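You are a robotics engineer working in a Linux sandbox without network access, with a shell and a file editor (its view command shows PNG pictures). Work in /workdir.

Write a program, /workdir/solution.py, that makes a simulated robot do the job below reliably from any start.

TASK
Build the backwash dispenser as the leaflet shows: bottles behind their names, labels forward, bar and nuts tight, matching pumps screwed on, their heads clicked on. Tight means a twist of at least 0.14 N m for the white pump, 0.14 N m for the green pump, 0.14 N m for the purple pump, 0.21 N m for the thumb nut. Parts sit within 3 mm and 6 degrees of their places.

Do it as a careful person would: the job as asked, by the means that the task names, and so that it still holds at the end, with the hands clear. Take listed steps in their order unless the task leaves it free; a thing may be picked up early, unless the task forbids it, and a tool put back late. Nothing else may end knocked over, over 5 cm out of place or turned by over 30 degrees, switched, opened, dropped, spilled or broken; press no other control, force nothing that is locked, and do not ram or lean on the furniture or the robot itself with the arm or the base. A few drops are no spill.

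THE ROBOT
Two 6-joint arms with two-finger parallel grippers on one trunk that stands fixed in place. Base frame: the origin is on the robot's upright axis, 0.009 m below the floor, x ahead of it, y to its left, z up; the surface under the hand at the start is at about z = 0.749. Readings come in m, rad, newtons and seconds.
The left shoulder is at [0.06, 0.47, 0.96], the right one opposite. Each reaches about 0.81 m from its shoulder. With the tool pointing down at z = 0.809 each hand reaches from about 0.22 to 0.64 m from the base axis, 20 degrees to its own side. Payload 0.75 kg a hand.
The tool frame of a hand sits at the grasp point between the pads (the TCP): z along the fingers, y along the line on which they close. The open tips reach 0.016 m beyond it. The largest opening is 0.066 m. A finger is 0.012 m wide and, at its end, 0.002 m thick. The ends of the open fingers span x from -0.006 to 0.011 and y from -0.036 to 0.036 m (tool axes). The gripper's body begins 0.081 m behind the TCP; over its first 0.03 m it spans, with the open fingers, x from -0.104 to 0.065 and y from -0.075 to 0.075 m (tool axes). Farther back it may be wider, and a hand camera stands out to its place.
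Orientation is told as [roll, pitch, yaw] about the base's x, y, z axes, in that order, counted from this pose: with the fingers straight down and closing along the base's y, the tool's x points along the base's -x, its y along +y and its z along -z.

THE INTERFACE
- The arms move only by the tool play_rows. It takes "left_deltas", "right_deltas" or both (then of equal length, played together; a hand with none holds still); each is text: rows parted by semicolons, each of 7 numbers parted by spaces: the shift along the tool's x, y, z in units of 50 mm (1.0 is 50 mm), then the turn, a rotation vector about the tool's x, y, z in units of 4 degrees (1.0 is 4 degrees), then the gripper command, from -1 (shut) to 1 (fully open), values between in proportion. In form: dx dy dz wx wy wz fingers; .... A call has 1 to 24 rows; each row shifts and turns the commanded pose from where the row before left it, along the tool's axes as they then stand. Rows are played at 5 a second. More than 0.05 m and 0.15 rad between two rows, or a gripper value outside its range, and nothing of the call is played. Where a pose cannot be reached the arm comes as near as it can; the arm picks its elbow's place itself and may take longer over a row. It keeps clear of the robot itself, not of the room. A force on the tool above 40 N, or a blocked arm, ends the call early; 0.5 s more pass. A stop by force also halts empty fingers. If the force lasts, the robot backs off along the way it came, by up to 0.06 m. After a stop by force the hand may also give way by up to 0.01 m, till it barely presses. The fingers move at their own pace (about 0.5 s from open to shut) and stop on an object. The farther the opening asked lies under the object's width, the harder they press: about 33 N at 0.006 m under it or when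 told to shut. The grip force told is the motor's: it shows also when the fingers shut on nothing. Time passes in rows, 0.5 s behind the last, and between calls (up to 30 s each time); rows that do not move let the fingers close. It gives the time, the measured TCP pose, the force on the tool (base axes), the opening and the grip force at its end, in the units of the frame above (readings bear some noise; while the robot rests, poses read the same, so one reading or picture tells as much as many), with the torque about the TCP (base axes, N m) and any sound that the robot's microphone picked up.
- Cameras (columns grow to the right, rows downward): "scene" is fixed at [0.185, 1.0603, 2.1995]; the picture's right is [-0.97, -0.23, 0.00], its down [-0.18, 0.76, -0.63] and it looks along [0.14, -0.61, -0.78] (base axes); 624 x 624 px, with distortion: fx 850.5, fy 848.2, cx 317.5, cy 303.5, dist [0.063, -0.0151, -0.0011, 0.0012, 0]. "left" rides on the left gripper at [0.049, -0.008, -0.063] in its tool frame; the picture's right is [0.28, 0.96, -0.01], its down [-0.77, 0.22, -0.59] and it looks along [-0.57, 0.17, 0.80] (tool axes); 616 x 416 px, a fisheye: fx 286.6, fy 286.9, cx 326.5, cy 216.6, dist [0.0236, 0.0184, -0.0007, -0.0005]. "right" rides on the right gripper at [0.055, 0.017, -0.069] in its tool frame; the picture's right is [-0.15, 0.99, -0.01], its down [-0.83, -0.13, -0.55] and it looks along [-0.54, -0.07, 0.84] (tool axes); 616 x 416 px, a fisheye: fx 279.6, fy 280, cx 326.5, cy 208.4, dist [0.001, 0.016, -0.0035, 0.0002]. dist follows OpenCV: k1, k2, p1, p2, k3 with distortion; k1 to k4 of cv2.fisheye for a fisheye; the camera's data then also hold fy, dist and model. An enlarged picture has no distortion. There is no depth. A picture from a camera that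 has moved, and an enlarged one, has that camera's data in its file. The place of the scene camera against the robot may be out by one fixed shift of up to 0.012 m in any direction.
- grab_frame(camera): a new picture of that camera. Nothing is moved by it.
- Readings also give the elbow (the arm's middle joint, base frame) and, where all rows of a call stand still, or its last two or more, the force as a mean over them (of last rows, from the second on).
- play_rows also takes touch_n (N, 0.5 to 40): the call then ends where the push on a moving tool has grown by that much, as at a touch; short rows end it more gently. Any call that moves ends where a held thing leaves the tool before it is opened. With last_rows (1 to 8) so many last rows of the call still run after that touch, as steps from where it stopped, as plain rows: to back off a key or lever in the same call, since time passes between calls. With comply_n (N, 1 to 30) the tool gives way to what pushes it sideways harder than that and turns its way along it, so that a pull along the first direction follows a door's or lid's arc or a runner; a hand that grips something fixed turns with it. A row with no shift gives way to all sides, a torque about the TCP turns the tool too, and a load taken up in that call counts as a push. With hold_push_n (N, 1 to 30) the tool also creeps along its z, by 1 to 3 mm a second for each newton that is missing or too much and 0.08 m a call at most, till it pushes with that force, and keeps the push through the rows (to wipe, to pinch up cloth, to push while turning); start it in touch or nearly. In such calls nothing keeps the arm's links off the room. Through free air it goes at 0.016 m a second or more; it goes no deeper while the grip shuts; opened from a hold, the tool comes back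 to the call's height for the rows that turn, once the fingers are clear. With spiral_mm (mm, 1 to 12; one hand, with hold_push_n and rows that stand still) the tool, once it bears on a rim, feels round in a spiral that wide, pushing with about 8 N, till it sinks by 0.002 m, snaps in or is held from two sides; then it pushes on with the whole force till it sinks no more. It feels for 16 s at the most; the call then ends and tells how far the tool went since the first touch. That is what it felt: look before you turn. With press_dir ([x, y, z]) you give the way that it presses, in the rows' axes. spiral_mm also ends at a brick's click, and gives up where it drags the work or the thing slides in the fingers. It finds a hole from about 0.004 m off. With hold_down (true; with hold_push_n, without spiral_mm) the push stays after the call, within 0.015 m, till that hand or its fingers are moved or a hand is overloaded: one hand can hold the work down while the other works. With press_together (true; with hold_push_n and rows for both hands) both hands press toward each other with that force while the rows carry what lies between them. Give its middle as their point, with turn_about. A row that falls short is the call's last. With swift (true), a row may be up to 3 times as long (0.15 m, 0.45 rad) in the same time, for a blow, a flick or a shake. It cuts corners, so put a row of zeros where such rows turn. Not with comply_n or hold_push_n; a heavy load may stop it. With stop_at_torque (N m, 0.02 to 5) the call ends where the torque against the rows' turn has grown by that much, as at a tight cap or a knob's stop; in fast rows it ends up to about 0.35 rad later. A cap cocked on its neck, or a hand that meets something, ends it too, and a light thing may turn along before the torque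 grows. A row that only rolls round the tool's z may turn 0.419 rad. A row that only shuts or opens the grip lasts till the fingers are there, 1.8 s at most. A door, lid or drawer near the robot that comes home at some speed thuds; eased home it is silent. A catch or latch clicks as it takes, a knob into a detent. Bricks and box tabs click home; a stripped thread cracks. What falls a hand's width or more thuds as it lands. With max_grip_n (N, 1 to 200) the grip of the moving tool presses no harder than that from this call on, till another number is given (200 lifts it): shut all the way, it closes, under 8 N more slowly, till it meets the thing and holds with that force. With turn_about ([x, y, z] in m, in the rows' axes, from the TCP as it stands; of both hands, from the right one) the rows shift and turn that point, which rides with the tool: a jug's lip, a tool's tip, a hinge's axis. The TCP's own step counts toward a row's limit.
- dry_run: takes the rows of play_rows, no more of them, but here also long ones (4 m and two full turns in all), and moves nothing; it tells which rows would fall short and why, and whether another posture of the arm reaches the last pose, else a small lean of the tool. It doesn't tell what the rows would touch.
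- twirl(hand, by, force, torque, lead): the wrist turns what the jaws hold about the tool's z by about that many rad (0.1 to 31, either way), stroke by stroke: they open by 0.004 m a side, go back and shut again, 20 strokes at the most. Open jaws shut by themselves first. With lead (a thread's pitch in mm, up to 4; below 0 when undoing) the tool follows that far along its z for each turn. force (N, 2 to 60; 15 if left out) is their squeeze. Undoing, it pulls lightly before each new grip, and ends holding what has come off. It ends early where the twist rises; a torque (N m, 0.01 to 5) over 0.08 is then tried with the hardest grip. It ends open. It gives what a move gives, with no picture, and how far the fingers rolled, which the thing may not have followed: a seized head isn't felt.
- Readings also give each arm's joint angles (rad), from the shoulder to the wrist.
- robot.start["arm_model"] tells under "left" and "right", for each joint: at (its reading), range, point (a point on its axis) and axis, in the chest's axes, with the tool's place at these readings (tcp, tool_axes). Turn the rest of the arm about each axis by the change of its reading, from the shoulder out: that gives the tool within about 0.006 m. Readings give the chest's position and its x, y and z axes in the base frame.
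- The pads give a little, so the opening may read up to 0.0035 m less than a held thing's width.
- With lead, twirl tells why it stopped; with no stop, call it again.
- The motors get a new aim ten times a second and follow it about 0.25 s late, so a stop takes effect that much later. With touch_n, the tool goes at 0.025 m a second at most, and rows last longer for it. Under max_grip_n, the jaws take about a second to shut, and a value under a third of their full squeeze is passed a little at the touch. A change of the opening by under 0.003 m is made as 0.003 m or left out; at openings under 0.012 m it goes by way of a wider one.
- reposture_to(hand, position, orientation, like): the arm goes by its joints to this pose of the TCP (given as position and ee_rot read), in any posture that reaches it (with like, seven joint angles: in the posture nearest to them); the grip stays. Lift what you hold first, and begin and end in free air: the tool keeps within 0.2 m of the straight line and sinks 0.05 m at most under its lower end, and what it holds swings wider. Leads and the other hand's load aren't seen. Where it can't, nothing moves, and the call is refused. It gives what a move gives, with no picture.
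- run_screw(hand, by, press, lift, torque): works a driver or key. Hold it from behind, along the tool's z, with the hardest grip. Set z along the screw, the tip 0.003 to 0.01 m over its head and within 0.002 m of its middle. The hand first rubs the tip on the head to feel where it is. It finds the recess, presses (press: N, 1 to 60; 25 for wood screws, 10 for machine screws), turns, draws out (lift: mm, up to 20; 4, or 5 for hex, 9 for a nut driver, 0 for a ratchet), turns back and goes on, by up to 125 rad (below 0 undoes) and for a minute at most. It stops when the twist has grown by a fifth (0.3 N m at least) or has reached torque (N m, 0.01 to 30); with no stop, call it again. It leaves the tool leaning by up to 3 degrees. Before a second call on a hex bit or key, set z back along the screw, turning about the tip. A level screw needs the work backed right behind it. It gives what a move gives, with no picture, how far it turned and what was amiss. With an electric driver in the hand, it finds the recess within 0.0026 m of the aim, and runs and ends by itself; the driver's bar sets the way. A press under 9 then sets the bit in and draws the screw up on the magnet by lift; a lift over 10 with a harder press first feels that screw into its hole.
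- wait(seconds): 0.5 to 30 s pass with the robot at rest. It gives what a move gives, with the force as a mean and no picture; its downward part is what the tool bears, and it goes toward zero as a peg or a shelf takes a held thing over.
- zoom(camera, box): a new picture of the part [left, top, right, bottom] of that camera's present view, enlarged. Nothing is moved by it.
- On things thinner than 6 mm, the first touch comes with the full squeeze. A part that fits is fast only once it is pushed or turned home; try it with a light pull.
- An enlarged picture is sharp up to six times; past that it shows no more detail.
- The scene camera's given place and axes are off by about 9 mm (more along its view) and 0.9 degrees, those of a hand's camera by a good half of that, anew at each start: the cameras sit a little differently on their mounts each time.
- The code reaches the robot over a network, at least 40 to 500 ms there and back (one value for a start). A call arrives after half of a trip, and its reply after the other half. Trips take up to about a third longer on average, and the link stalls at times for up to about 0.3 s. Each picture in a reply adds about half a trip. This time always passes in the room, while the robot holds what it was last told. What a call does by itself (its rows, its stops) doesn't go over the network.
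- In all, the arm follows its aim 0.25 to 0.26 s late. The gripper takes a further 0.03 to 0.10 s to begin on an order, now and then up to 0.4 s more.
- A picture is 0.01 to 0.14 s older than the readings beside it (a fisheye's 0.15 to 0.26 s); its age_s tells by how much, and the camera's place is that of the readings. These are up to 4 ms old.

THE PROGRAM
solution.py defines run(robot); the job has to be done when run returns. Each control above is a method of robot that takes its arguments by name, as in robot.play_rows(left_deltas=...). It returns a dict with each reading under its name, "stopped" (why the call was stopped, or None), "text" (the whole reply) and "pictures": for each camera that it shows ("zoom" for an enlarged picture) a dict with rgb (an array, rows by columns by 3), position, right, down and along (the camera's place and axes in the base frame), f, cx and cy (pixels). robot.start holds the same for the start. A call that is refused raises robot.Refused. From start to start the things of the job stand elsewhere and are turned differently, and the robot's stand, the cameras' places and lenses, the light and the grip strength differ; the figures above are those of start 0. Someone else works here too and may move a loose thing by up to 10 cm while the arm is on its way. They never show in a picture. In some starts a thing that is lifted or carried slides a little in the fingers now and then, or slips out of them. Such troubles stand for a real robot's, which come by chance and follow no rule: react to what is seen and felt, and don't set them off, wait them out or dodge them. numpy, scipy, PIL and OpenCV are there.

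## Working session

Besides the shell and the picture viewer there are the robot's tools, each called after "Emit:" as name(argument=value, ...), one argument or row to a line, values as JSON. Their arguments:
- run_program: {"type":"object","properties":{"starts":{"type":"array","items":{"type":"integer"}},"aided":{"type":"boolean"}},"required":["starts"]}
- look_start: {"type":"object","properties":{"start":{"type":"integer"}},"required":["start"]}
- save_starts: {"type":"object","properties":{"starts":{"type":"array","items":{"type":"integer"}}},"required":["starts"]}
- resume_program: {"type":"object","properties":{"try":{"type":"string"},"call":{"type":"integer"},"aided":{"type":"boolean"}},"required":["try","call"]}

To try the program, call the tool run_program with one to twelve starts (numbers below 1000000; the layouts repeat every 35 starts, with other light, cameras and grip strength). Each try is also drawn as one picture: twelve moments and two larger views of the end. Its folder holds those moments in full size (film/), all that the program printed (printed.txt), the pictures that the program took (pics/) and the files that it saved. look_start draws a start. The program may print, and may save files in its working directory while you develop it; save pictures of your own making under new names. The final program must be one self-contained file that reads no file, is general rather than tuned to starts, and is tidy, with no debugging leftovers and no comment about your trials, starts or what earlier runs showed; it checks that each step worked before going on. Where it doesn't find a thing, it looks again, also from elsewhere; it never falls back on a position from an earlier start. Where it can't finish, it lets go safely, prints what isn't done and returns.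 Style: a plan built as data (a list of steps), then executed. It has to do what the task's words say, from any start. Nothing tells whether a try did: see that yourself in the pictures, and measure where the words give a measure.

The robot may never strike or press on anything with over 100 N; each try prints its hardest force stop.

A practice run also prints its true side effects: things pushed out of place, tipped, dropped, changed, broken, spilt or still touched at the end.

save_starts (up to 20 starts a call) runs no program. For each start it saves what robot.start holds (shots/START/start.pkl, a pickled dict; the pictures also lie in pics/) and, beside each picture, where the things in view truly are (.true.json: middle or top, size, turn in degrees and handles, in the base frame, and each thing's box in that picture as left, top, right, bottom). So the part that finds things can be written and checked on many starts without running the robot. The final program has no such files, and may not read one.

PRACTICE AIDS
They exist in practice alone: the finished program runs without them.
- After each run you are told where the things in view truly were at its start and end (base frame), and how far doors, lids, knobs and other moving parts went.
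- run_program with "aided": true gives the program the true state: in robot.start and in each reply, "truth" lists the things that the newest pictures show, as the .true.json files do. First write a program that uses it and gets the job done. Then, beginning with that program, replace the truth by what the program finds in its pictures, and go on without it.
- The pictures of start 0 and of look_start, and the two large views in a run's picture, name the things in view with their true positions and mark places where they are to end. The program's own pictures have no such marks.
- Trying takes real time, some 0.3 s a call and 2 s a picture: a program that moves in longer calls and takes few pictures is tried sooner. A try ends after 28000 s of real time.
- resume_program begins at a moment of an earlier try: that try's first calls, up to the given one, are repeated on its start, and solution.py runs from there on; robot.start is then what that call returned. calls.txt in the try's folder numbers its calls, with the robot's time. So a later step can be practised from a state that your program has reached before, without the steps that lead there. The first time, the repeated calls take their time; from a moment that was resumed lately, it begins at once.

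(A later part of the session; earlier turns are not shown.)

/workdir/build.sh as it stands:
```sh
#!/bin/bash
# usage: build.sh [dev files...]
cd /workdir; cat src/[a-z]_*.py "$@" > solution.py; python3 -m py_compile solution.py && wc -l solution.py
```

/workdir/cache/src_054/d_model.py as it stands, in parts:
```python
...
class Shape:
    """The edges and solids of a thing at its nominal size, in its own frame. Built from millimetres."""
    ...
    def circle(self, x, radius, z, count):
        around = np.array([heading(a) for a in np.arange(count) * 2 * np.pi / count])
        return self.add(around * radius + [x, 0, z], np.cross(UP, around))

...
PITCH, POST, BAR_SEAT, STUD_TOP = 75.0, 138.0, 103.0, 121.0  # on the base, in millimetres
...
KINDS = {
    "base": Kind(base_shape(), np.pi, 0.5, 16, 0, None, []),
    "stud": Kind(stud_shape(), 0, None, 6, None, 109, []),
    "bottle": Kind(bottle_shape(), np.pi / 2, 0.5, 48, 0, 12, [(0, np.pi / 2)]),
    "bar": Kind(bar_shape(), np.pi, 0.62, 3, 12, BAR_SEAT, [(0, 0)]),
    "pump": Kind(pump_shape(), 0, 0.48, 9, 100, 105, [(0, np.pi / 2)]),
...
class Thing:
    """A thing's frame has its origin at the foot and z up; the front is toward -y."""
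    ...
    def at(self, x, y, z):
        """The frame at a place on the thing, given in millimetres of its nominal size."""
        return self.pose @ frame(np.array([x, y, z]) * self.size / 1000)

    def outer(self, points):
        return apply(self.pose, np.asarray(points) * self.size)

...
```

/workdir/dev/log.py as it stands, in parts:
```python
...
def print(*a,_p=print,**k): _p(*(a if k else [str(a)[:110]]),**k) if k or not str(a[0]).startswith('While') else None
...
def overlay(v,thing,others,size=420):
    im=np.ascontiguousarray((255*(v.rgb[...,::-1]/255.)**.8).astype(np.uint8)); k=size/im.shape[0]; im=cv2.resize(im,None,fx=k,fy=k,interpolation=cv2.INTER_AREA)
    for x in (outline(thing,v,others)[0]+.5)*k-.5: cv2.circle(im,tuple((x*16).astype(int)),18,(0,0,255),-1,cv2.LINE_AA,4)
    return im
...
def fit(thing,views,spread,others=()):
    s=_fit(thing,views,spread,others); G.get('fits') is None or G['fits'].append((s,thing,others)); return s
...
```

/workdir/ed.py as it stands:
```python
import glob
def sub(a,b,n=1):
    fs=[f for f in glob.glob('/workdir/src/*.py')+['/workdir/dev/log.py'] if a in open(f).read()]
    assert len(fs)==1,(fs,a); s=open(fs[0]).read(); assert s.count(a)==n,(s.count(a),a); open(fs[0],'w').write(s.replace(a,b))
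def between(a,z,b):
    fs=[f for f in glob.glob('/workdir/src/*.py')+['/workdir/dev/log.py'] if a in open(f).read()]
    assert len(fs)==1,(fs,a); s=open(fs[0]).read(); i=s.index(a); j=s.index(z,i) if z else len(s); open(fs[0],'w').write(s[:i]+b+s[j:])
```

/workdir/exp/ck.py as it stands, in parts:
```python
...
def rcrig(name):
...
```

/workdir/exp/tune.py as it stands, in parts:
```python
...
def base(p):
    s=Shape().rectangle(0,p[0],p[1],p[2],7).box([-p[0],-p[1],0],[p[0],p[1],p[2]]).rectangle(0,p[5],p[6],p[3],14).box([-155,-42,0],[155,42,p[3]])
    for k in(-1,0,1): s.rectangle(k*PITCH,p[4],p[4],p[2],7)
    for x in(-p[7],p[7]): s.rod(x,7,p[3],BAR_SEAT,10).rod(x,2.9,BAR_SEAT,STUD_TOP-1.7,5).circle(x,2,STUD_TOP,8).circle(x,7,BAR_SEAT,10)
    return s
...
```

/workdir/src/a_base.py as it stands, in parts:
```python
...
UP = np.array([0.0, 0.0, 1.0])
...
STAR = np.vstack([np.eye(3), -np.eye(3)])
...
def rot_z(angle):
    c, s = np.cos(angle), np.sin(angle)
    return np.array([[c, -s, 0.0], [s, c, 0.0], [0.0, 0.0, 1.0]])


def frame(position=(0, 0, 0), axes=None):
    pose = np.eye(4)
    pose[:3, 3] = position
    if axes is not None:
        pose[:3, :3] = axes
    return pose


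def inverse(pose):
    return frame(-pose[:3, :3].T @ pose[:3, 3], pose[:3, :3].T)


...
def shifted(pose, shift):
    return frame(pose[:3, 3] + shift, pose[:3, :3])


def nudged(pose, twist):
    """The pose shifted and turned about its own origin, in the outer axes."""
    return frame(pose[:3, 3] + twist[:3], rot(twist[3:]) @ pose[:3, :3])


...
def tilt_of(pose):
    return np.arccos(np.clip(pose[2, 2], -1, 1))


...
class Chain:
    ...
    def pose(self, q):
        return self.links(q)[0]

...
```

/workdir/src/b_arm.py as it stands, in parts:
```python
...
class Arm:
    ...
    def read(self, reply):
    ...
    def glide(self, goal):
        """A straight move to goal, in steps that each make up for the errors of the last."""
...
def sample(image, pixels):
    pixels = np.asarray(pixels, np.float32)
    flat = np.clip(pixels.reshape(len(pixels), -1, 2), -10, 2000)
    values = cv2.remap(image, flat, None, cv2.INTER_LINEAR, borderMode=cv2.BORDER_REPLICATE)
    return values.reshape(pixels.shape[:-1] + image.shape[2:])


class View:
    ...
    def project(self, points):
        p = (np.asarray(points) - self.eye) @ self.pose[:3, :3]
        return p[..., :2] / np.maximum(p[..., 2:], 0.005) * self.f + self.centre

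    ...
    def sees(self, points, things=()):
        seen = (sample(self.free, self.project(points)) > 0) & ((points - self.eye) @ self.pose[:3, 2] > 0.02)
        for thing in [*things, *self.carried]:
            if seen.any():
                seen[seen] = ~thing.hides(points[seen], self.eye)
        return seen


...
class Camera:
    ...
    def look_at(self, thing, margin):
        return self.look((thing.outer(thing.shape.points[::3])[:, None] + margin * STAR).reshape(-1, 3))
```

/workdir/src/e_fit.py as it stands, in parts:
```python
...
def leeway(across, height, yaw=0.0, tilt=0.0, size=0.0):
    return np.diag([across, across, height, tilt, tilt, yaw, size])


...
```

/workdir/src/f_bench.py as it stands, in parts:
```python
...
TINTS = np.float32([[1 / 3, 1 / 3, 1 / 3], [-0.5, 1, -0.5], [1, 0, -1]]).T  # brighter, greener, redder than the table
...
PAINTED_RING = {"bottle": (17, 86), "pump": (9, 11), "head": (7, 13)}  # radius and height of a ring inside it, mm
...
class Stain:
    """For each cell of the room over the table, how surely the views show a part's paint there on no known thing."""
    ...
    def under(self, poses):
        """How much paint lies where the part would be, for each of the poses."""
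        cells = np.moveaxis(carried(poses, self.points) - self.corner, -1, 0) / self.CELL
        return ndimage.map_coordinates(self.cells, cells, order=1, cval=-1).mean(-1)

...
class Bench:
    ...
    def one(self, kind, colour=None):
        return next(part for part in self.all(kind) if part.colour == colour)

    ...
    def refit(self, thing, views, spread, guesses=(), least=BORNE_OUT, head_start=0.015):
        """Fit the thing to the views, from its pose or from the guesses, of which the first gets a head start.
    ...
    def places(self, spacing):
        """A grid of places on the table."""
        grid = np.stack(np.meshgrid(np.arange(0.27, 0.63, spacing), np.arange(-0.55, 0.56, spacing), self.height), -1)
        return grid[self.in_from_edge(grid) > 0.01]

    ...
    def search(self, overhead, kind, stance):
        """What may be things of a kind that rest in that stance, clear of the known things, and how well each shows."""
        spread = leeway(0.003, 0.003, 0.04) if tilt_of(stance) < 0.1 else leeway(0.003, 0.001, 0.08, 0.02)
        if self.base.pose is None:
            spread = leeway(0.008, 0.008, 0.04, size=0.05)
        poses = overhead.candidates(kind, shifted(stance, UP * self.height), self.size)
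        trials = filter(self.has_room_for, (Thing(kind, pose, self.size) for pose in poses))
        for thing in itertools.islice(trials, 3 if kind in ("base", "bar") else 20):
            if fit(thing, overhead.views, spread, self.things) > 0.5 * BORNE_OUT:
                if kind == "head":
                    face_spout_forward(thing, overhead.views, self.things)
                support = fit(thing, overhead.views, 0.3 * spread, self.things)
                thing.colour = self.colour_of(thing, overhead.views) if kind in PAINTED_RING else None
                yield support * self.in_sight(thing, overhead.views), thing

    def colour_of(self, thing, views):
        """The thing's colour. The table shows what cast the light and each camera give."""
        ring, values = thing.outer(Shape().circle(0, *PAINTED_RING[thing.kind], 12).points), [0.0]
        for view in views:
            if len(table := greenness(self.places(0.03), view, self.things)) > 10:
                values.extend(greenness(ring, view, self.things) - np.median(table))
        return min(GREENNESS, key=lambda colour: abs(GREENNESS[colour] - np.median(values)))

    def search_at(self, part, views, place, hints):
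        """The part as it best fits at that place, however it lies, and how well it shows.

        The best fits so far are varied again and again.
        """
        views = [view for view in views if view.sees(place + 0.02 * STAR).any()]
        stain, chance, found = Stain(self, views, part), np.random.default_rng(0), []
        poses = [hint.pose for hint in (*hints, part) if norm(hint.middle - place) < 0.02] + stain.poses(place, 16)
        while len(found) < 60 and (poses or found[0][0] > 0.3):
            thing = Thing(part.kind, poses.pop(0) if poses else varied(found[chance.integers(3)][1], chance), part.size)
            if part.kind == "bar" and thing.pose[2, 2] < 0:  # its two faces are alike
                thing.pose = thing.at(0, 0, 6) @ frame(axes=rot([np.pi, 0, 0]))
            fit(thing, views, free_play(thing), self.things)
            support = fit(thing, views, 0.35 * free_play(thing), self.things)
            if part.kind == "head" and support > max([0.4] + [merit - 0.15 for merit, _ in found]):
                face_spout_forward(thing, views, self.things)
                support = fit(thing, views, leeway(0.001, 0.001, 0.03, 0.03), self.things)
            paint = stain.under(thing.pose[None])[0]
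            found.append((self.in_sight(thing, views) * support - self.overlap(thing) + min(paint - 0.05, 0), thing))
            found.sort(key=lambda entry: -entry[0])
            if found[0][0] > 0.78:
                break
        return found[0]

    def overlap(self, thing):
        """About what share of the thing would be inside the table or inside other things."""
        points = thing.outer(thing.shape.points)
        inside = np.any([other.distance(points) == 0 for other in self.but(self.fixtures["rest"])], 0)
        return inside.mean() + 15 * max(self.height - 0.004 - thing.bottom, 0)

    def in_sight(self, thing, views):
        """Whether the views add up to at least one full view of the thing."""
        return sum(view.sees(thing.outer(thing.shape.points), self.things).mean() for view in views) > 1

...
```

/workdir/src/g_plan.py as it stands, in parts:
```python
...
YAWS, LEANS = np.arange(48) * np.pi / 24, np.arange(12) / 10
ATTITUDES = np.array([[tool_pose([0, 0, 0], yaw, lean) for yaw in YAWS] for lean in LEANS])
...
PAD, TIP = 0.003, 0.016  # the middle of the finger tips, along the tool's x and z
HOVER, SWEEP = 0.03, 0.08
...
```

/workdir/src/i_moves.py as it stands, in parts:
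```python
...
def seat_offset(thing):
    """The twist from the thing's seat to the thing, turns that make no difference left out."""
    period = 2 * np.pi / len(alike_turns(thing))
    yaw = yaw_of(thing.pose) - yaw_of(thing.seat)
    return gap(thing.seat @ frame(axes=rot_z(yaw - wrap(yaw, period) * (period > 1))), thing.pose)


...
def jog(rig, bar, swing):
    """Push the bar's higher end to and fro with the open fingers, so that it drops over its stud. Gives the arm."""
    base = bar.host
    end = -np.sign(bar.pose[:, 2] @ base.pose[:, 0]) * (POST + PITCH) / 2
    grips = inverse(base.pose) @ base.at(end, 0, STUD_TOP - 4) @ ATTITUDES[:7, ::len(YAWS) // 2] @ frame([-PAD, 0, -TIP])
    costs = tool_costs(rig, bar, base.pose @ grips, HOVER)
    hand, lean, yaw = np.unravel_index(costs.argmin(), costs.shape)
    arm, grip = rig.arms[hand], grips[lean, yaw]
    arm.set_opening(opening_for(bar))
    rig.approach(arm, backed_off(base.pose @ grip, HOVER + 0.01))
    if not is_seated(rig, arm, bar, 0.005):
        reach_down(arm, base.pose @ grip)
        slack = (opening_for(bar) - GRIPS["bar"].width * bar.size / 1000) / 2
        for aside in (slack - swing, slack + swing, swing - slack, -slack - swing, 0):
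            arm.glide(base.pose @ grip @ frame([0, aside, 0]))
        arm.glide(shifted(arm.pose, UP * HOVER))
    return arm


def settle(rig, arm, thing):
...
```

```bash
cd /workdir && N=50 W=170 ./lg 056 100 66 431 'white head|EXC|pick|MOVED|look_for|heard|search' | grep -v ' J '
```

```text
67 found white head [408.1 -116.4 747.6] y19.5 t0.0 s1.045
67 pick bar left lean 0.0 cost 2.5 r 0.42->0.34 to [395. 450. 747.7] y-120.0 t0.0
105 pick white head right lean 0.0 cost 1.1 r 0.50->0.44 to [445. -250. 747.7] y0.0 t0.0
112 MOVED white pump head [-92. 35. 0.] yaw -2.0 tilt 0 since 105
112 fit#5 white head 0.09 NO [4.8 -2.4 -0.2 0. 0. 1.6] [412.9 -118.7 747.6] y19.6 t0.0 T[320 -91 756] y18 t0
112 fit#6 white head 0.09 NO [4.8 -2.4 -0.2 0. 0. 1.6] [412.9 -118.7 747.6] y19.6 t0.0 T[320 -91 756] y18 t0
112 EXC Setback the white head is not where it was
112 look_for
144 fit#17 white head 0.02 NO [-0.7 0.1 0.1 0. 0. 0.7] [407.4 -116.2 747.9] y19.6 t0.0 T[320 -91 756] y18 t0
160 search#20 white head [316.1 -81.2 758.9] v18 0.21 [316.1 -81.3 747.2] y18.2 t0.3 T[320 -91 756] y18 t0 9s
161 search#21 white head [546. 168. 759.7] v19 0.12 [540.2 144.8 776.5] y-59.4 t131.9 T[320 -91 756] y18 t0 4s
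176 search#22 white head [502. 16. 903.7] v23 -0.14 [505.1 8.1 905.1] y110.7 t103.4 T[320 -91 756] y18 t0 6s
186 search#23 white head [726. -576. 791.7] v27 0.17 [724.7 -573. 841.5] y-45.2 t80.8 T[320 -91 756] y18 t0 2s
214 fit#24 white head 0.02 NO [1.1 1.8 0.2 0. 0. 1.4] [409.2 -114.6 747.9] y19.6 t0.0 T[320 -91 756] y18 t0
230 search#25 white head [316.1 -81.8 759.7] v18 -0.04 [316. -81.5 747.1] y18.4 t0.2 T[320 -91 756] y18 t0 6s
241 search#26 white head [730. -580. 795.7] v22 0.10 [721.8 -632.9 831.4] y-130.3 t102.1 T[320 -91 756] y18 t0 2s
250 search#27 white head [670. -584. 795.7] v26 0.14 [719.9 -621.8 820.3] y36.6 t13.1 T[320 -91 756] y18 t0 3s
264 search#28 white head [526. 104. 819.7] v30 0.07 [522.5 131.1 758.1] y-12.0 t39.0 T[320 -91 756] y18 t0 4s
279 search#29 white head [506. 32. 887.7] v34 0.26 [588.4 32.2 868.9] y-80.7 t142.1 T[320 -91 756] y18 t0 3s
307 fit#30 white head 0.03 NO [3.5 1.5 0.3 0. 0. 5.] [411.6 -114.8 748.1] y19.8 t0.0 T[320 -91 756] y18 t0
323 search#31 white head [316.1 -81.1 758.8] v18 0.02 [316. -81.4 747.1] y18.5 t0.9 T[320 -91 756] y18 t0 18s
336 search#32 white head [502. 16. 903.7] v22 0.19 [550.6 27.5 875.6] y162.3 t43.4 T[320 -91 756] y18 t0 4s
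337 search#33 white head [546. 168. 759.7] v23 -0.06 [546.3 158.1 761.6] y124.4 t85.1 T[320 -91 756] y18 t0 5s
346 search#34 white head [662. -584. 795.7] v27 0.06 [714.5 -627.2 789.3] y49.6 t54.9 T[320 -91 756] y18 t0 2s
374 fit#35 white head 0.02 NO [0.5 1. 0.2 0. 0. 0.5] [408.6 -115.4 747.9] y19.6 t0.0 T[320 -91 756] y18 t0
389 search#36 white head [316.1 -81.2 758.9] v18 0.29 [316. -81.2 747.2] y18.4 t0.1 T[320 -91 756] y18 t0 12s
390 search#37 white head [546. 168. 759.7] v19 0.04 [545.1 151.3 780.3] y-63.3 t147.2 T[320 -91 756] y18 t0 4s
403 search#38 white head [502. 16. 903.7] v23 0.00 [488. 17.3 895.7] y87.6 t78.4 T[320 -91 756] y18 t0 6s
412 search#39 white head [706. -576. 791.7] v27 0.12 [713.3 -608.3 827.7] y130.6 t99.4 T[320 -91 756] y18 t0 2s
426 search#40 white head [530. 100. 823.7] v31 0.18 [544.7 149.7 763.6] y142.1 t116.4 T[320 -91 756] y18 t0 11s
426 EXC in recover Failed the white head is nowhere to be seen
```

```bash
cd /workdir && sed -n 20,96p src/f_bench.py; cat > /tmp/a.py <<'E'
exec(open('/workdir/exp/ck.py').read())
rig,views,D=rcrig('056_100_160_at'); B=rig.bench; p=B.parts[D['part']]
views=[v for v in views if v.sees(D['place']+.02*STAR).any()]
t=Thing('head',frame([.3161,-.0813,.7472],rot_z(np.radians(18.2))),p.size)
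s=fit(t,views,leeway(.001,.001,.03,.03),B.things); st=Stain(B,views,p)
print(s,B.overlap(t),st.under(t.pose[None]),B.in_sight(t,views))
np.set_printoptions(precision=2)
ims=[]
for v in views:
    tab=B.places(.03); tab=tab[v.sees(tab,B.things)]
    ring=t.outer(Shape().circle(0,7,13,12).points)
    if len(tab): print(len(tab),np.median((sample(v.log,v.project(ring))-np.median(sample(v.log,v.project(tab)),0))@TINTS,0))
    ims.append(overlay(v,[t],t,200))
cv2.imwrite('/tmp/o.png',np.hstack(ims[:8]))
E
python3 /tmp/a.py
```

```text
    return np.exp(-0.5 * np.sum(((tint - paint) / ([0.18, 0.02, 0.025] + 0.22 * np.abs(paint))) ** 2, -1))


def painted(view, part, table):
    """How much each pixel looks like the part, going by the given points on the table. A nut only glitters."""
    if part.kind == "nut":
        grey, width = view.log.mean(-1), 0.008 * view.f / np.median(norm(table - view.eye))
        glitter = cv2.GaussianBlur(np.abs(grey - cv2.GaussianBlur(grey, (0, 0), width / 4)), (0, 0), width / 3)
        return np.clip((glitter - np.median(sample(glitter, view.project(table)))) / 0.025, 0, 1)
    tint = (view.log - np.median(sample(view.log, view.project(table)), 0)) @ TINTS
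    paint = likeness(tint, PAINTS[part.colour or part.kind])
    return paint / (paint + likeness(tint, np.zeros(3)) + 0.01)


class Stain:
    """For each cell of the room over the table, how surely the views show a part's paint there on no known thing."""

    CELL = 0.004
    CELLS = (150, 360, 44)

    def __init__(self, bench, views, part):
        points = part.shape.edges(np.array([10.0, 0, 0])) * part.size
        points = points[norm(points - part.core) < (0.02 if part.kind == "pump" else 1)]  # its tube is bare
        self.points, self.core = points - 0.002 * unit(points - part.core), part.core
        self.radius = min(np.median(norm(self.points - part.core)), 0.04)
        self.corner, self.cells = np.array([0.15, -0.72, bench.height - self.CELL]), np.zeros(self.CELLS, np.float32)
        floor = self.corner + self.CELL * np.insert(np.stack(np.indices(self.CELLS[:2]), -1), 2, 1, -1)
        over_table = bench.in_from_edge(floor) > 0.012
        propped = np.minimum(bench.base.distance(floor), bench.fixtures["stand"].distance(floor)) < 0.05
        self.within = over_table[..., None] & (propped[..., None] | (np.arange(self.CELLS[2]) < 16))
        table = floor[over_table][::7]
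        for view in views:
            votes = self.votes(view, part, table[view.sees(table, bench.things)], bench.things)
            votes /= sum(norm(other.eye - view.eye) < 0.001 for other in views) ** 0.3
            for level in range(1, self.CELLS[2]):
                corner = self.corner + UP * level * self.CELL
                self.cells[..., level] += view.from_above(votes, corner, self.CELL, self.CELLS[:2])
        self.cells = np.clip(self.cells / 3, -1, 1)

    @staticmethod
    def votes(view, part, table, things):
        if len(table) < 20:
            return np.zeros(view.free.shape, np.float32)
        covered, explained = np.zeros((2, *view.free.shape), np.uint8)
        for thing in things:
            alike = part.colour in (None, thing.colour) or thing.kind == "leaflet" \
                or part.colour == "white" and thing.kind in ("pump", "nut")
            for hull, mask in itertools.product(thing.shape.hulls, [covered] + [explained] * alike):
                view.fill(mask, thing.outer(hull), 1)
        paint = painted(view, part, table)
        return np.float32(view.free * (paint * (1 - explained) - (1 - paint) * (1.5 - 1.3 * covered)))

    def under(self, poses):
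        """How much paint lies where the part would be, for each of the poses."""
        cells = np.moveaxis(carried(poses, self.points) - self.corner, -1, 0) / self.CELL
        return ndimage.map_coordinates(self.cells, cells, order=1, cval=-1).mean(-1)

    def blots(self):
        """The middles of blots of about the part's size, the strongest first."""
        cells = np.maximum(self.cells, 0) ** 2 * self.within
        blurred = ndimage.gaussian_filter(cells, 0.6 * self.radius / self.CELL, mode="constant")
        peaks = np.argwhere((blurred == ndimage.maximum_filter(blurred, 15)) & (blurred > 0.02))
        return list(self.corner + self.CELL * peaks[np.argsort(-blurred[tuple(peaks.T)])])

    def poses(self, middle, count):
        """Poses, each unlike the others, that lay the part into the blot at middle."""
        chance = np.random.default_rng(0)
        poses, merits = np.array([frame(middle)] * 300), np.full(300, -np.inf)
        for scatter in np.geomspace(3, 0.02, 70):
            trials = poses.copy()
            trials[:, :3, :3] = poses[:, :3, :3] @ Rotation.from_rotvec(chance.normal(0, scatter, (300, 3))).as_matrix()
            trials[:, :3, 3] += chance.normal(0, 0.02 * min(scatter, 0.3), (300, 3))
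            found = self.under(trials @ frame(-self.core))
            poses[found > merits], merits = trials[found > merits], np.maximum(found, merits)
        poses = poses[np.argsort(-merits)] @ frame(-self.core)
        return list(poses[np.sort(np.unique(np.round(5 * poses[:, :3, 2]), axis=0, return_index=True)[1])[:count]])

0.6982964681126079 0.0 [-0.5] True
125 [-0.05  0.    0.05]
139 [0.25 0.01 0.06]
103 [ 0.24 -0.03 -0.03]
104 [ 0.15 -0.03 -0.02]
25 [0.18 0.02 0.04]
18 [0.41 0.02 0.02]
13 [ 0.17 -0.01 -0.02]
11 [ 0.17 -0.02 -0.04]
```

View /tmp/o.png

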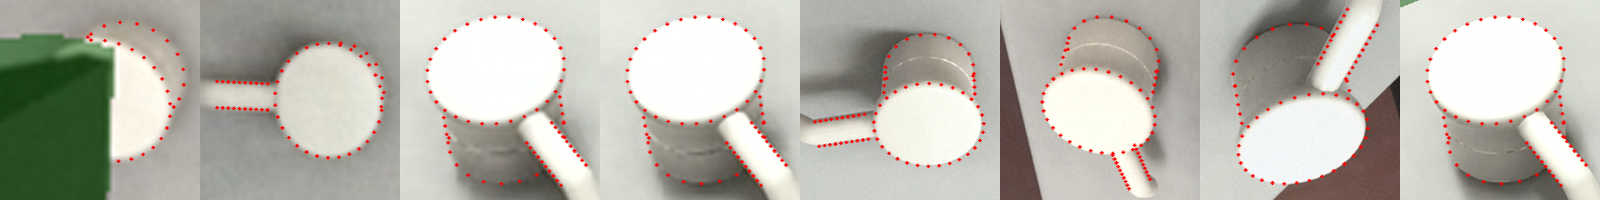

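```bash
cd /workdir && cat exp/t15.py; grep -H 'search#' runs/04[5-9]*/log.txt runs/05*/log.txt | grep white | sed -E 's/runs\/([0-9]+)_start([0-9]+)\/log.txt:([0-9]+)\/[0-9]+ +search#[0-9]+/\1_\2_\3/; s/ +/ /g; s/\[ /[/g' | awk '{print $1,$3,$7,$8}' | tr '\n' '|'
```

```text
exec(open('/workdir/exp/ck.py').read())
for n in sys.argv[1:]:
    rig,V,D=rcrig(n+'_at'); B=rig.bench; p=B.parts[D['part']]; t0=time.time(); s,t=B.search_at(p,V,D['place'],[]); B.enter(p,t)
    try: l=righting_leg(rig,p) if p.has_fallen else direct_leg(rig,p,p.seat); c='%.1f'%l.cost+('' if p.has_fallen else ' pick %.1f'%pick_costs(rig,p).min())
    except Setback: c='NONE'
    print(n,p,'%.2f'%s,np.int_(t.middle*1e3),'t%.0f'%np.degrees(tilt_of(t.pose)),[(np.int_(np.array(x['centre'])*1e3),x['tilt']) for x in D['truth'] if x['name'].endswith(p.kind) and (p.colour or '') in x['name']],c,'%.0fs'%(time.time()-t0),flush=True)
049_10_263 bottle v18 0.61|049_23_152 head v22 0.64|049_23_1429 pump v17 0.09|049_23_1439 pump v18 0.06|049_23_1453 pump v18 0.06|049_23_1454 pump v15 0.08|049_23_1476 pump v18 0.62|049_28_283 bottle v18 0.62|049_28_1361 pump v15 -0.00|049_28_1362 pump v15 -0.06|049_28_1376 pump v18 -0.07|049_28_1377 pump v15 -0.19|049_28_1391 pump v18 0.09|049_28_1427 pump v18 0.07|049_28_1434 pump v17 0.09|049_28_1443 pump v18 0.05|049_28_1444 pump v15 -0.05|049_28_1457 pump v18 0.04|049_28_1497 pump v18 0.06|049_28_1508 pump v18 0.07|049_28_1509 pump v15 -0.01|049_28_1516 pump v17 0.06|049_28_1517 pump v15 -0.01|049_28_1546 pump v15 0.06|049_28_1547 pump v15 -0.06|049_28_1561 pump v18 -0.07|049_28_1562 pump v15 -0.18|049_28_1574 pump v18 0.08|049_30_227 head v18 0.54|049_30_228 head v15 0.41|049_30_240 head v18 0.18|049_30_255 head v18 0.14|049_30_264 head v18 0.11|049_30_1493 pump v18 0.32|049_30_1494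 pump v15 -0.05|049_30_1495 pump v15 -0.23|049_30_1496 pump v15 -0.46|049_32_898 pump v18 0.54|049_33_1107 pump v18 0.56|049_34_1072 head v15 0.10|049_34_1073 head v15 0.62|049_5_1382 head v18 0.05|049_5_1396 head v18 -0.04|049_5_1409 head v18 -0.28|049_5_1419 head v18 0.14|049_5_1426 head v18 0.15|049_5_1468 head v18 -0.55|049_5_1482 head v18 -0.17|049_5_1519 head v18 0.08|049_5_1529 head v18 0.15|049_5_1534 head v17 0.06|049_5_1549 head v18 -0.34|049_5_1585 head v17 0.06|049_5_1592 head v18 0.19|049_5_1607 head v18 0.16|049_5_1622 head v18 -0.23|049_5_1633 head v18 0.18|050_1_366 bottle ] v18|050_11_891 pump v18 0.55|050_13_340 bottle v18 0.68|050_14_836 pump ] v18|050_14_1492 head v18 0.73|050_15_720 bottle v18 -0.42|050_15_734 bottle v22 0.21|050_15_748 bottle v26 0.09|050_15_757 bottle v29 0.06|050_15_794 bottle v18 0.65|050_16_1157 head v18 0.53|050_16_1158 head v19 -0.05|050_16_1174 head v23 -0.06|050_16_1193 head v27 0.17|050_16_1201 head v30 0.27|050_6_1023 pump v18 0.09|050_6_1032 pump v22 0.05|050_6_1033 pump v23 -0.07|050_6_1050 pump v27 -0.01|050_6_1068 pump v31 0.19|050_6_1113 pump v18 -0.09|050_6_1131 pump v22 0.01|050_6_1132 pump v23 -0.06|050_6_1141 pump v27 0.08|050_6_1152 pump v31 0.06|050_6_1191 pump v18 0.13|050_6_1200 pump v22 0.09|050_6_1201 pump v23 -0.07|050_6_1214 pump v27 -0.02|050_6_1221 pump v30 0.20|050_6_1256 pump v18 0.08|050_6_1265 pump v22 0.06|050_6_1283 pump v26 0.10|050_6_1284 pump v27 -0.03|050_6_1300 pump v31 0.09|050_9_1073 pump v18 0.37|051_1_333 bottle v18 0.73|051_1_1377 head v18 0.68|051_13_304 bottle v18 0.59|051_13_937 pump v18 0.35|051_13_955 pump v22 0.04|051_13_956 pump v23 -0.08|051_13_968 pump v27 0.04|051_13_969 pump v28 -0.31|051_13_1019 pump v18 0.47|051_13_1020 pump v19 -0.23|051_13_1021 pump v20 0.04|051_13_1022 pump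 v21 -0.59|051_18_788 pump v18 0.61|051_18_1016 head v18 0.54|051_18_1032 head v22 0.11|051_18_1046 head v25 -0.12|051_18_1047 head v26 0.14|051_18_1048 head v27 0.18|051_18_1057 head v31 0.14|051_19_1329 pump v18 0.58|051_19_1890 head v18 -0.01|051_19_1891 head v19 0.54|051_19_1907 head v23 -0.02|051_19_1920 head v27 0.07|051_19_1931 head v30 0.27|051_19_1977 head v18 -0.03|051_19_1992 head v22 -0.21|051_19_2002 head v26 -0.33|051_19_2003 head v27 0.12|051_19_2018 head v31 0.07|051_19_2019 head v32 0.28|051_19_2020 head v33 -0.81|051_19_2062 head v18 -0.18|051_19_2076 head v22 -0.18|051_19_2077 head v23 -0.12|051_19_2092 head v27 -0.09|051_19_2093 head v28 0.14|051_19_2094 head v29 0.05|051_19_2166 head v18 -0.13|051_19_2179 head v22 -0.39|051_19_2180 head v23 0.15|051_19_2196 head v27 -0.03|051_19_2197 head v28 0.33|051_19_2198 head v29 -0.86|051_19_2236 head v18 0.07|051_19_2245 head v22 -0.64|051_19_2246 head v23 0.02|051_19_2247 head v24 0.08|051_19_2248 head v25 0.26|051_19_2249 head v26 0.20|051_19_2319 head ] v18|051_19_2320 head v19 0.14|051_19_2333 head v23 0.00|051_19_2334 head v24 0.39|051_19_2335 head v25 -0.81|051_19_2381 head v18 0.08|051_19_2395 head v22 0.09|051_19_2396 head v23 -0.09|051_19_2397 head v24 -0.01|051_19_2398 head v25 0.09|051_19_2399 head v26 0.13|051_19_2466 head ] v18|051_19_2476 head ] v22|051_19_2477 head v23 0.15|051_19_2490 head v27 0.03|051_19_2491 head v28 0.08|051_19_2492 head v29 -0.83|051_19_2534 head v18 -0.02|051_19_2546 head v22 -0.57|051_19_2555 head v26 -0.56|051_19_2556 head v27 -0.07|051_19_2557 head v28 0.15|051_19_2574 head v32 -0.02|051_19_2575 head v33 0.16|051_19_2647 head ] v18|051_19_2655 head v22 -0.01|051_19_2656 head v23 0.12|051_19_2669 head v27 0.04|051_19_2670 head v28 0.30|051_19_2688 head v32 -0.05|051_19_2728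 head v18 0.02|051_19_2742 head v22 0.05|051_19_2756 head v26 -0.31|051_19_2757 head v27 0.15|051_19_2777 head v31 0.02|051_19_2778 head v32 0.12|051_19_2779 head v33 0.09|051_19_2853 head v18 0.05|051_19_2866 head v22 -0.65|051_19_2867 head v23 0.13|051_19_2868 head v24 0.49|051_19_2869 head v25 -0.01|051_19_2886 head v29 -0.04|051_2_801 pump v18 0.08|051_2_818 pump v22 -0.16|051_2_836 pump v26 -0.04|051_2_846 pump v30 -0.07|051_2_875 pump v15 -0.13|051_2_876 pump v16 -0.12|051_2_877 pump v17 0.10|051_2_878 pump v18 -0.06|051_2_912 pump v18 0.07|051_2_926 pump v22 0.00|051_2_935 pump v26 -0.18|051_2_943 pump v30 -0.17|051_2_980 pump v18 0.07|051_2_994 pump v22 -0.22|051_2_1004 pump v26 -0.10|051_21_997 head v18 0.74|051_34_938 head v18 0.70|051_6_1783 head v18 0.56|051_6_1801 head v22 0.05|051_6_1818 head v26 -0.07|051_6_1819 head v27 0.28|051_8_133 head v19 0.64|052_105_1082 head v18 0.74|053_114_1474 head v18 0.65|056_100_160 head v18 0.21|056_100_161 head v19 0.12|056_100_176 head v23 -0.14|056_100_186 head v27 0.17|056_100_230 head v18 -0.04|056_100_241 head v22 0.10|056_100_250 head v26 0.14|056_100_264 head v30 0.07|056_100_279 head v34 0.26|056_100_323 head v18 0.02|056_100_336 head v22 0.19|056_100_337 head v23 -0.06|056_100_346 head v27 0.06|056_100_389 head v18 0.29|056_100_390 head v19 0.04|056_100_403 head v23 0.00|056_100_412 head v27 0.12|056_100_426 head v31 0.18|
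```

```bash
cd /workdir && cat > /tmp/e.py <<'E'
from ed import *
sub('''            paint = stain.under(thing.pose[None])[0]
''','''            paint = 1 if self.stands_plainly(thing, part, views, support) else stain.under(thing.pose[None])[0]
''')
sub('''    def overlap(self, thing):
''','''    def stands_plainly(self, thing, part, views, support):
        """Whether the thing stands on the table and is the part by its outline and hue, however pale it looks."""
        stands = tilt_of(thing.pose) < 0.1 and abs(thing.bottom - self.height) < 0.004
        return stands and support > KINDS[part.kind].shows and self.colour_of(thing, views) == part.colour

    def overlap(self, thing):
''')
sub('''                thing.colour = self.colour_of(thing, overhead.views) if kind in PAINTED_RING else None
''','''                thing.colour = self.colour_of(thing, overhead.views)
''')
sub('''        """The thing's colour. The table shows what cast the light and each camera give."""
''','''        """The thing's colour, if its kind has one. The table shows what cast the light and each camera give."""
        if thing.kind not in PAINTED_RING:
            return None
''')
sub('''    end = -np.sign(bar.pose[:, 2] @ base.pose[:, 0]) * (POST + PITCH) / 2
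    grips = inverse(base.pose) @ base.at(end, 0, STUD_TOP - 4) @ ATTITUDES[:7, ::len(YAWS) // 2] @ frame([-PAD, 0, -TIP])
''','''    end = base.at(-np.sign(bar.pose[:, 2] @ base.pose[:, 0]) * (POST + PITCH) / 2, 0, STUD_TOP - 4)
    grips = inverse(base.pose) @ end @ ATTITUDES[:7, ::len(YAWS) // 2] @ frame([-PAD, 0, -TIP])
''')
E
PYTHONPATH=. python3 /tmp/e.py; python3 exp/t15.py 056_100_160 056_100_230 056_100_323 056_100_161 049_30_228 051_19_2868 2>&1 | cut -c1-150; N=14 W=150 ./lg 056 126 590 664 'seated|JOG|lower|fit.*bar'
```

```text
056_100_160 white head 0.71 [316 -81 758] t0 [(array([320, -91, 756]), 0)] 0.7 pick 0.0 51s
056_100_230 white head 0.74 [316 -81 758] t0 [(array([320, -91, 756]), 0)] 0.7 pick 0.0 37s
056_100_323 white head 0.69 [315 -81 758] t1 [(array([320, -91, 756]), 0)] 0.7 pick 0.0 61s
056_100_161 white head 0.19 [531 153 768] t71 [(array([320, -91, 756]), 0)] inf 6s
049_30_228 white head 0.46 [ 546 -138  778] t86 [(array([ 373, -207,  754]), 85)] inf 23s
051_19_2868 white head 0.16 [ 384 -175  773] t42 [(array([294,  43, 915]), 2)] inf pick inf 3s
591 fit#73 bar 0.84 [-0. 0.1 -0.1 0.2 2.1 1.3] [343.9 -22.6 908.1] y90.1 t0.7 T[342 -21 910] y90 t1
596 fit#76 bar 0.84 [0.2 0.1 0.8 -1.6 -0.7 -0.9] [301.4 -56.6 893.6] y90.3 t0.2 T[300 -55 896] y90 t1
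604 lower m0.0 2.2/12.5 1.0/10.7 0.3/8.3 0.3/5.2 0.8/5.1 0.9/2.5 0.5/1.1 0.4/-0.5 F [0.7 -4.1 2.5]
616 lower m27.9 0.5/32.4 0.5/32.1 0.3/30.7 0.6/27.8 0.3/25.8 0.2/24.4 0.4/21.1 0.3/18.9 1.2/17.7 0.4/13.7 0.2/11.9 0.4/10.9 F [3.8 -6. 12.7]
621 fit#78 bar 0.81 [-0.6 -1.6 -1. -48.6 11.3 3.2] [299.8 -57. 850.3] y89.3 t3.2 T[298 -54 852] y89 t4
621 seated bar False [-0.4 -2.2 8.3 -55.9 7.8 -13.7]
621 JOG 0.003
631 fit#80 bar 0.88 [0.4 2.1 -0.5 -6. -9.2 -1.1] [300.2 -54.9 849.8] y89.2 t3.5 T[298 -54 852] y89 t4
631 seated bar False [-0.7 -0.3 8.9 -61.7 -1.2 -10.3]
643 lower m12.0 0.3/22.7 0.3/18.5 0.1/16.6 0.0/15.2 0.5/13.5 0.1/12.3 0.1/11.1 0.7/9.7 0.4/8.1 0.1/4.9 0.7/1.7 0.6/-0.6 F [0.9 1.7 3.]
652 fit#82 bar 0.53 [-1.2 -0.8 -1.8 11.6 -1.8 -2.9] [299. -55.7 848.] y89.0 t2.9 T[299 -54 843] y90 t0
652 seated bar False [-2. -2.3 7.3 -50.1 -2.8 -13.4]
652 JOG 0.004
657 fit#84 bar 0.86 [2.3 1.2 -7.4 50.7 2.1 12.2] [301.3 -54.5 840.6] y89.7 t0.1 T[299 -54 843] y90 t0
```

```bash
cd /workdir && cat > /tmp/e.py <<'E'
from ed import *
sub('''            arm.glide(base.pose @ grip @ frame([0, aside, 0]))
        arm.glide(shifted(arm.pose, UP * HOVER))
''','''            arm.glide(base.pose @ grip @ frame([0, aside, 0]))
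        arm.glide(shifted(arm.pose, UP * HOVER))
        guesses = [nudged(bar.pose, -seat_offset(bar)), bar.pose]
        rig.bench.refit(bar, [arm.camera.look_at(bar, 0.02)], leeway(0.0012, 0.002, 0.01, 0.01), guesses)
''')
E
PYTHONPATH=. python3 /tmp/e.py; ./build.sh && python3 exp/lint.py; ./build.sh dev/log.py; cp -r src cache/src_057
```

```text
2738 solution.py
unused local swing {'turn'}
unknown set()
2935 solution.py
```

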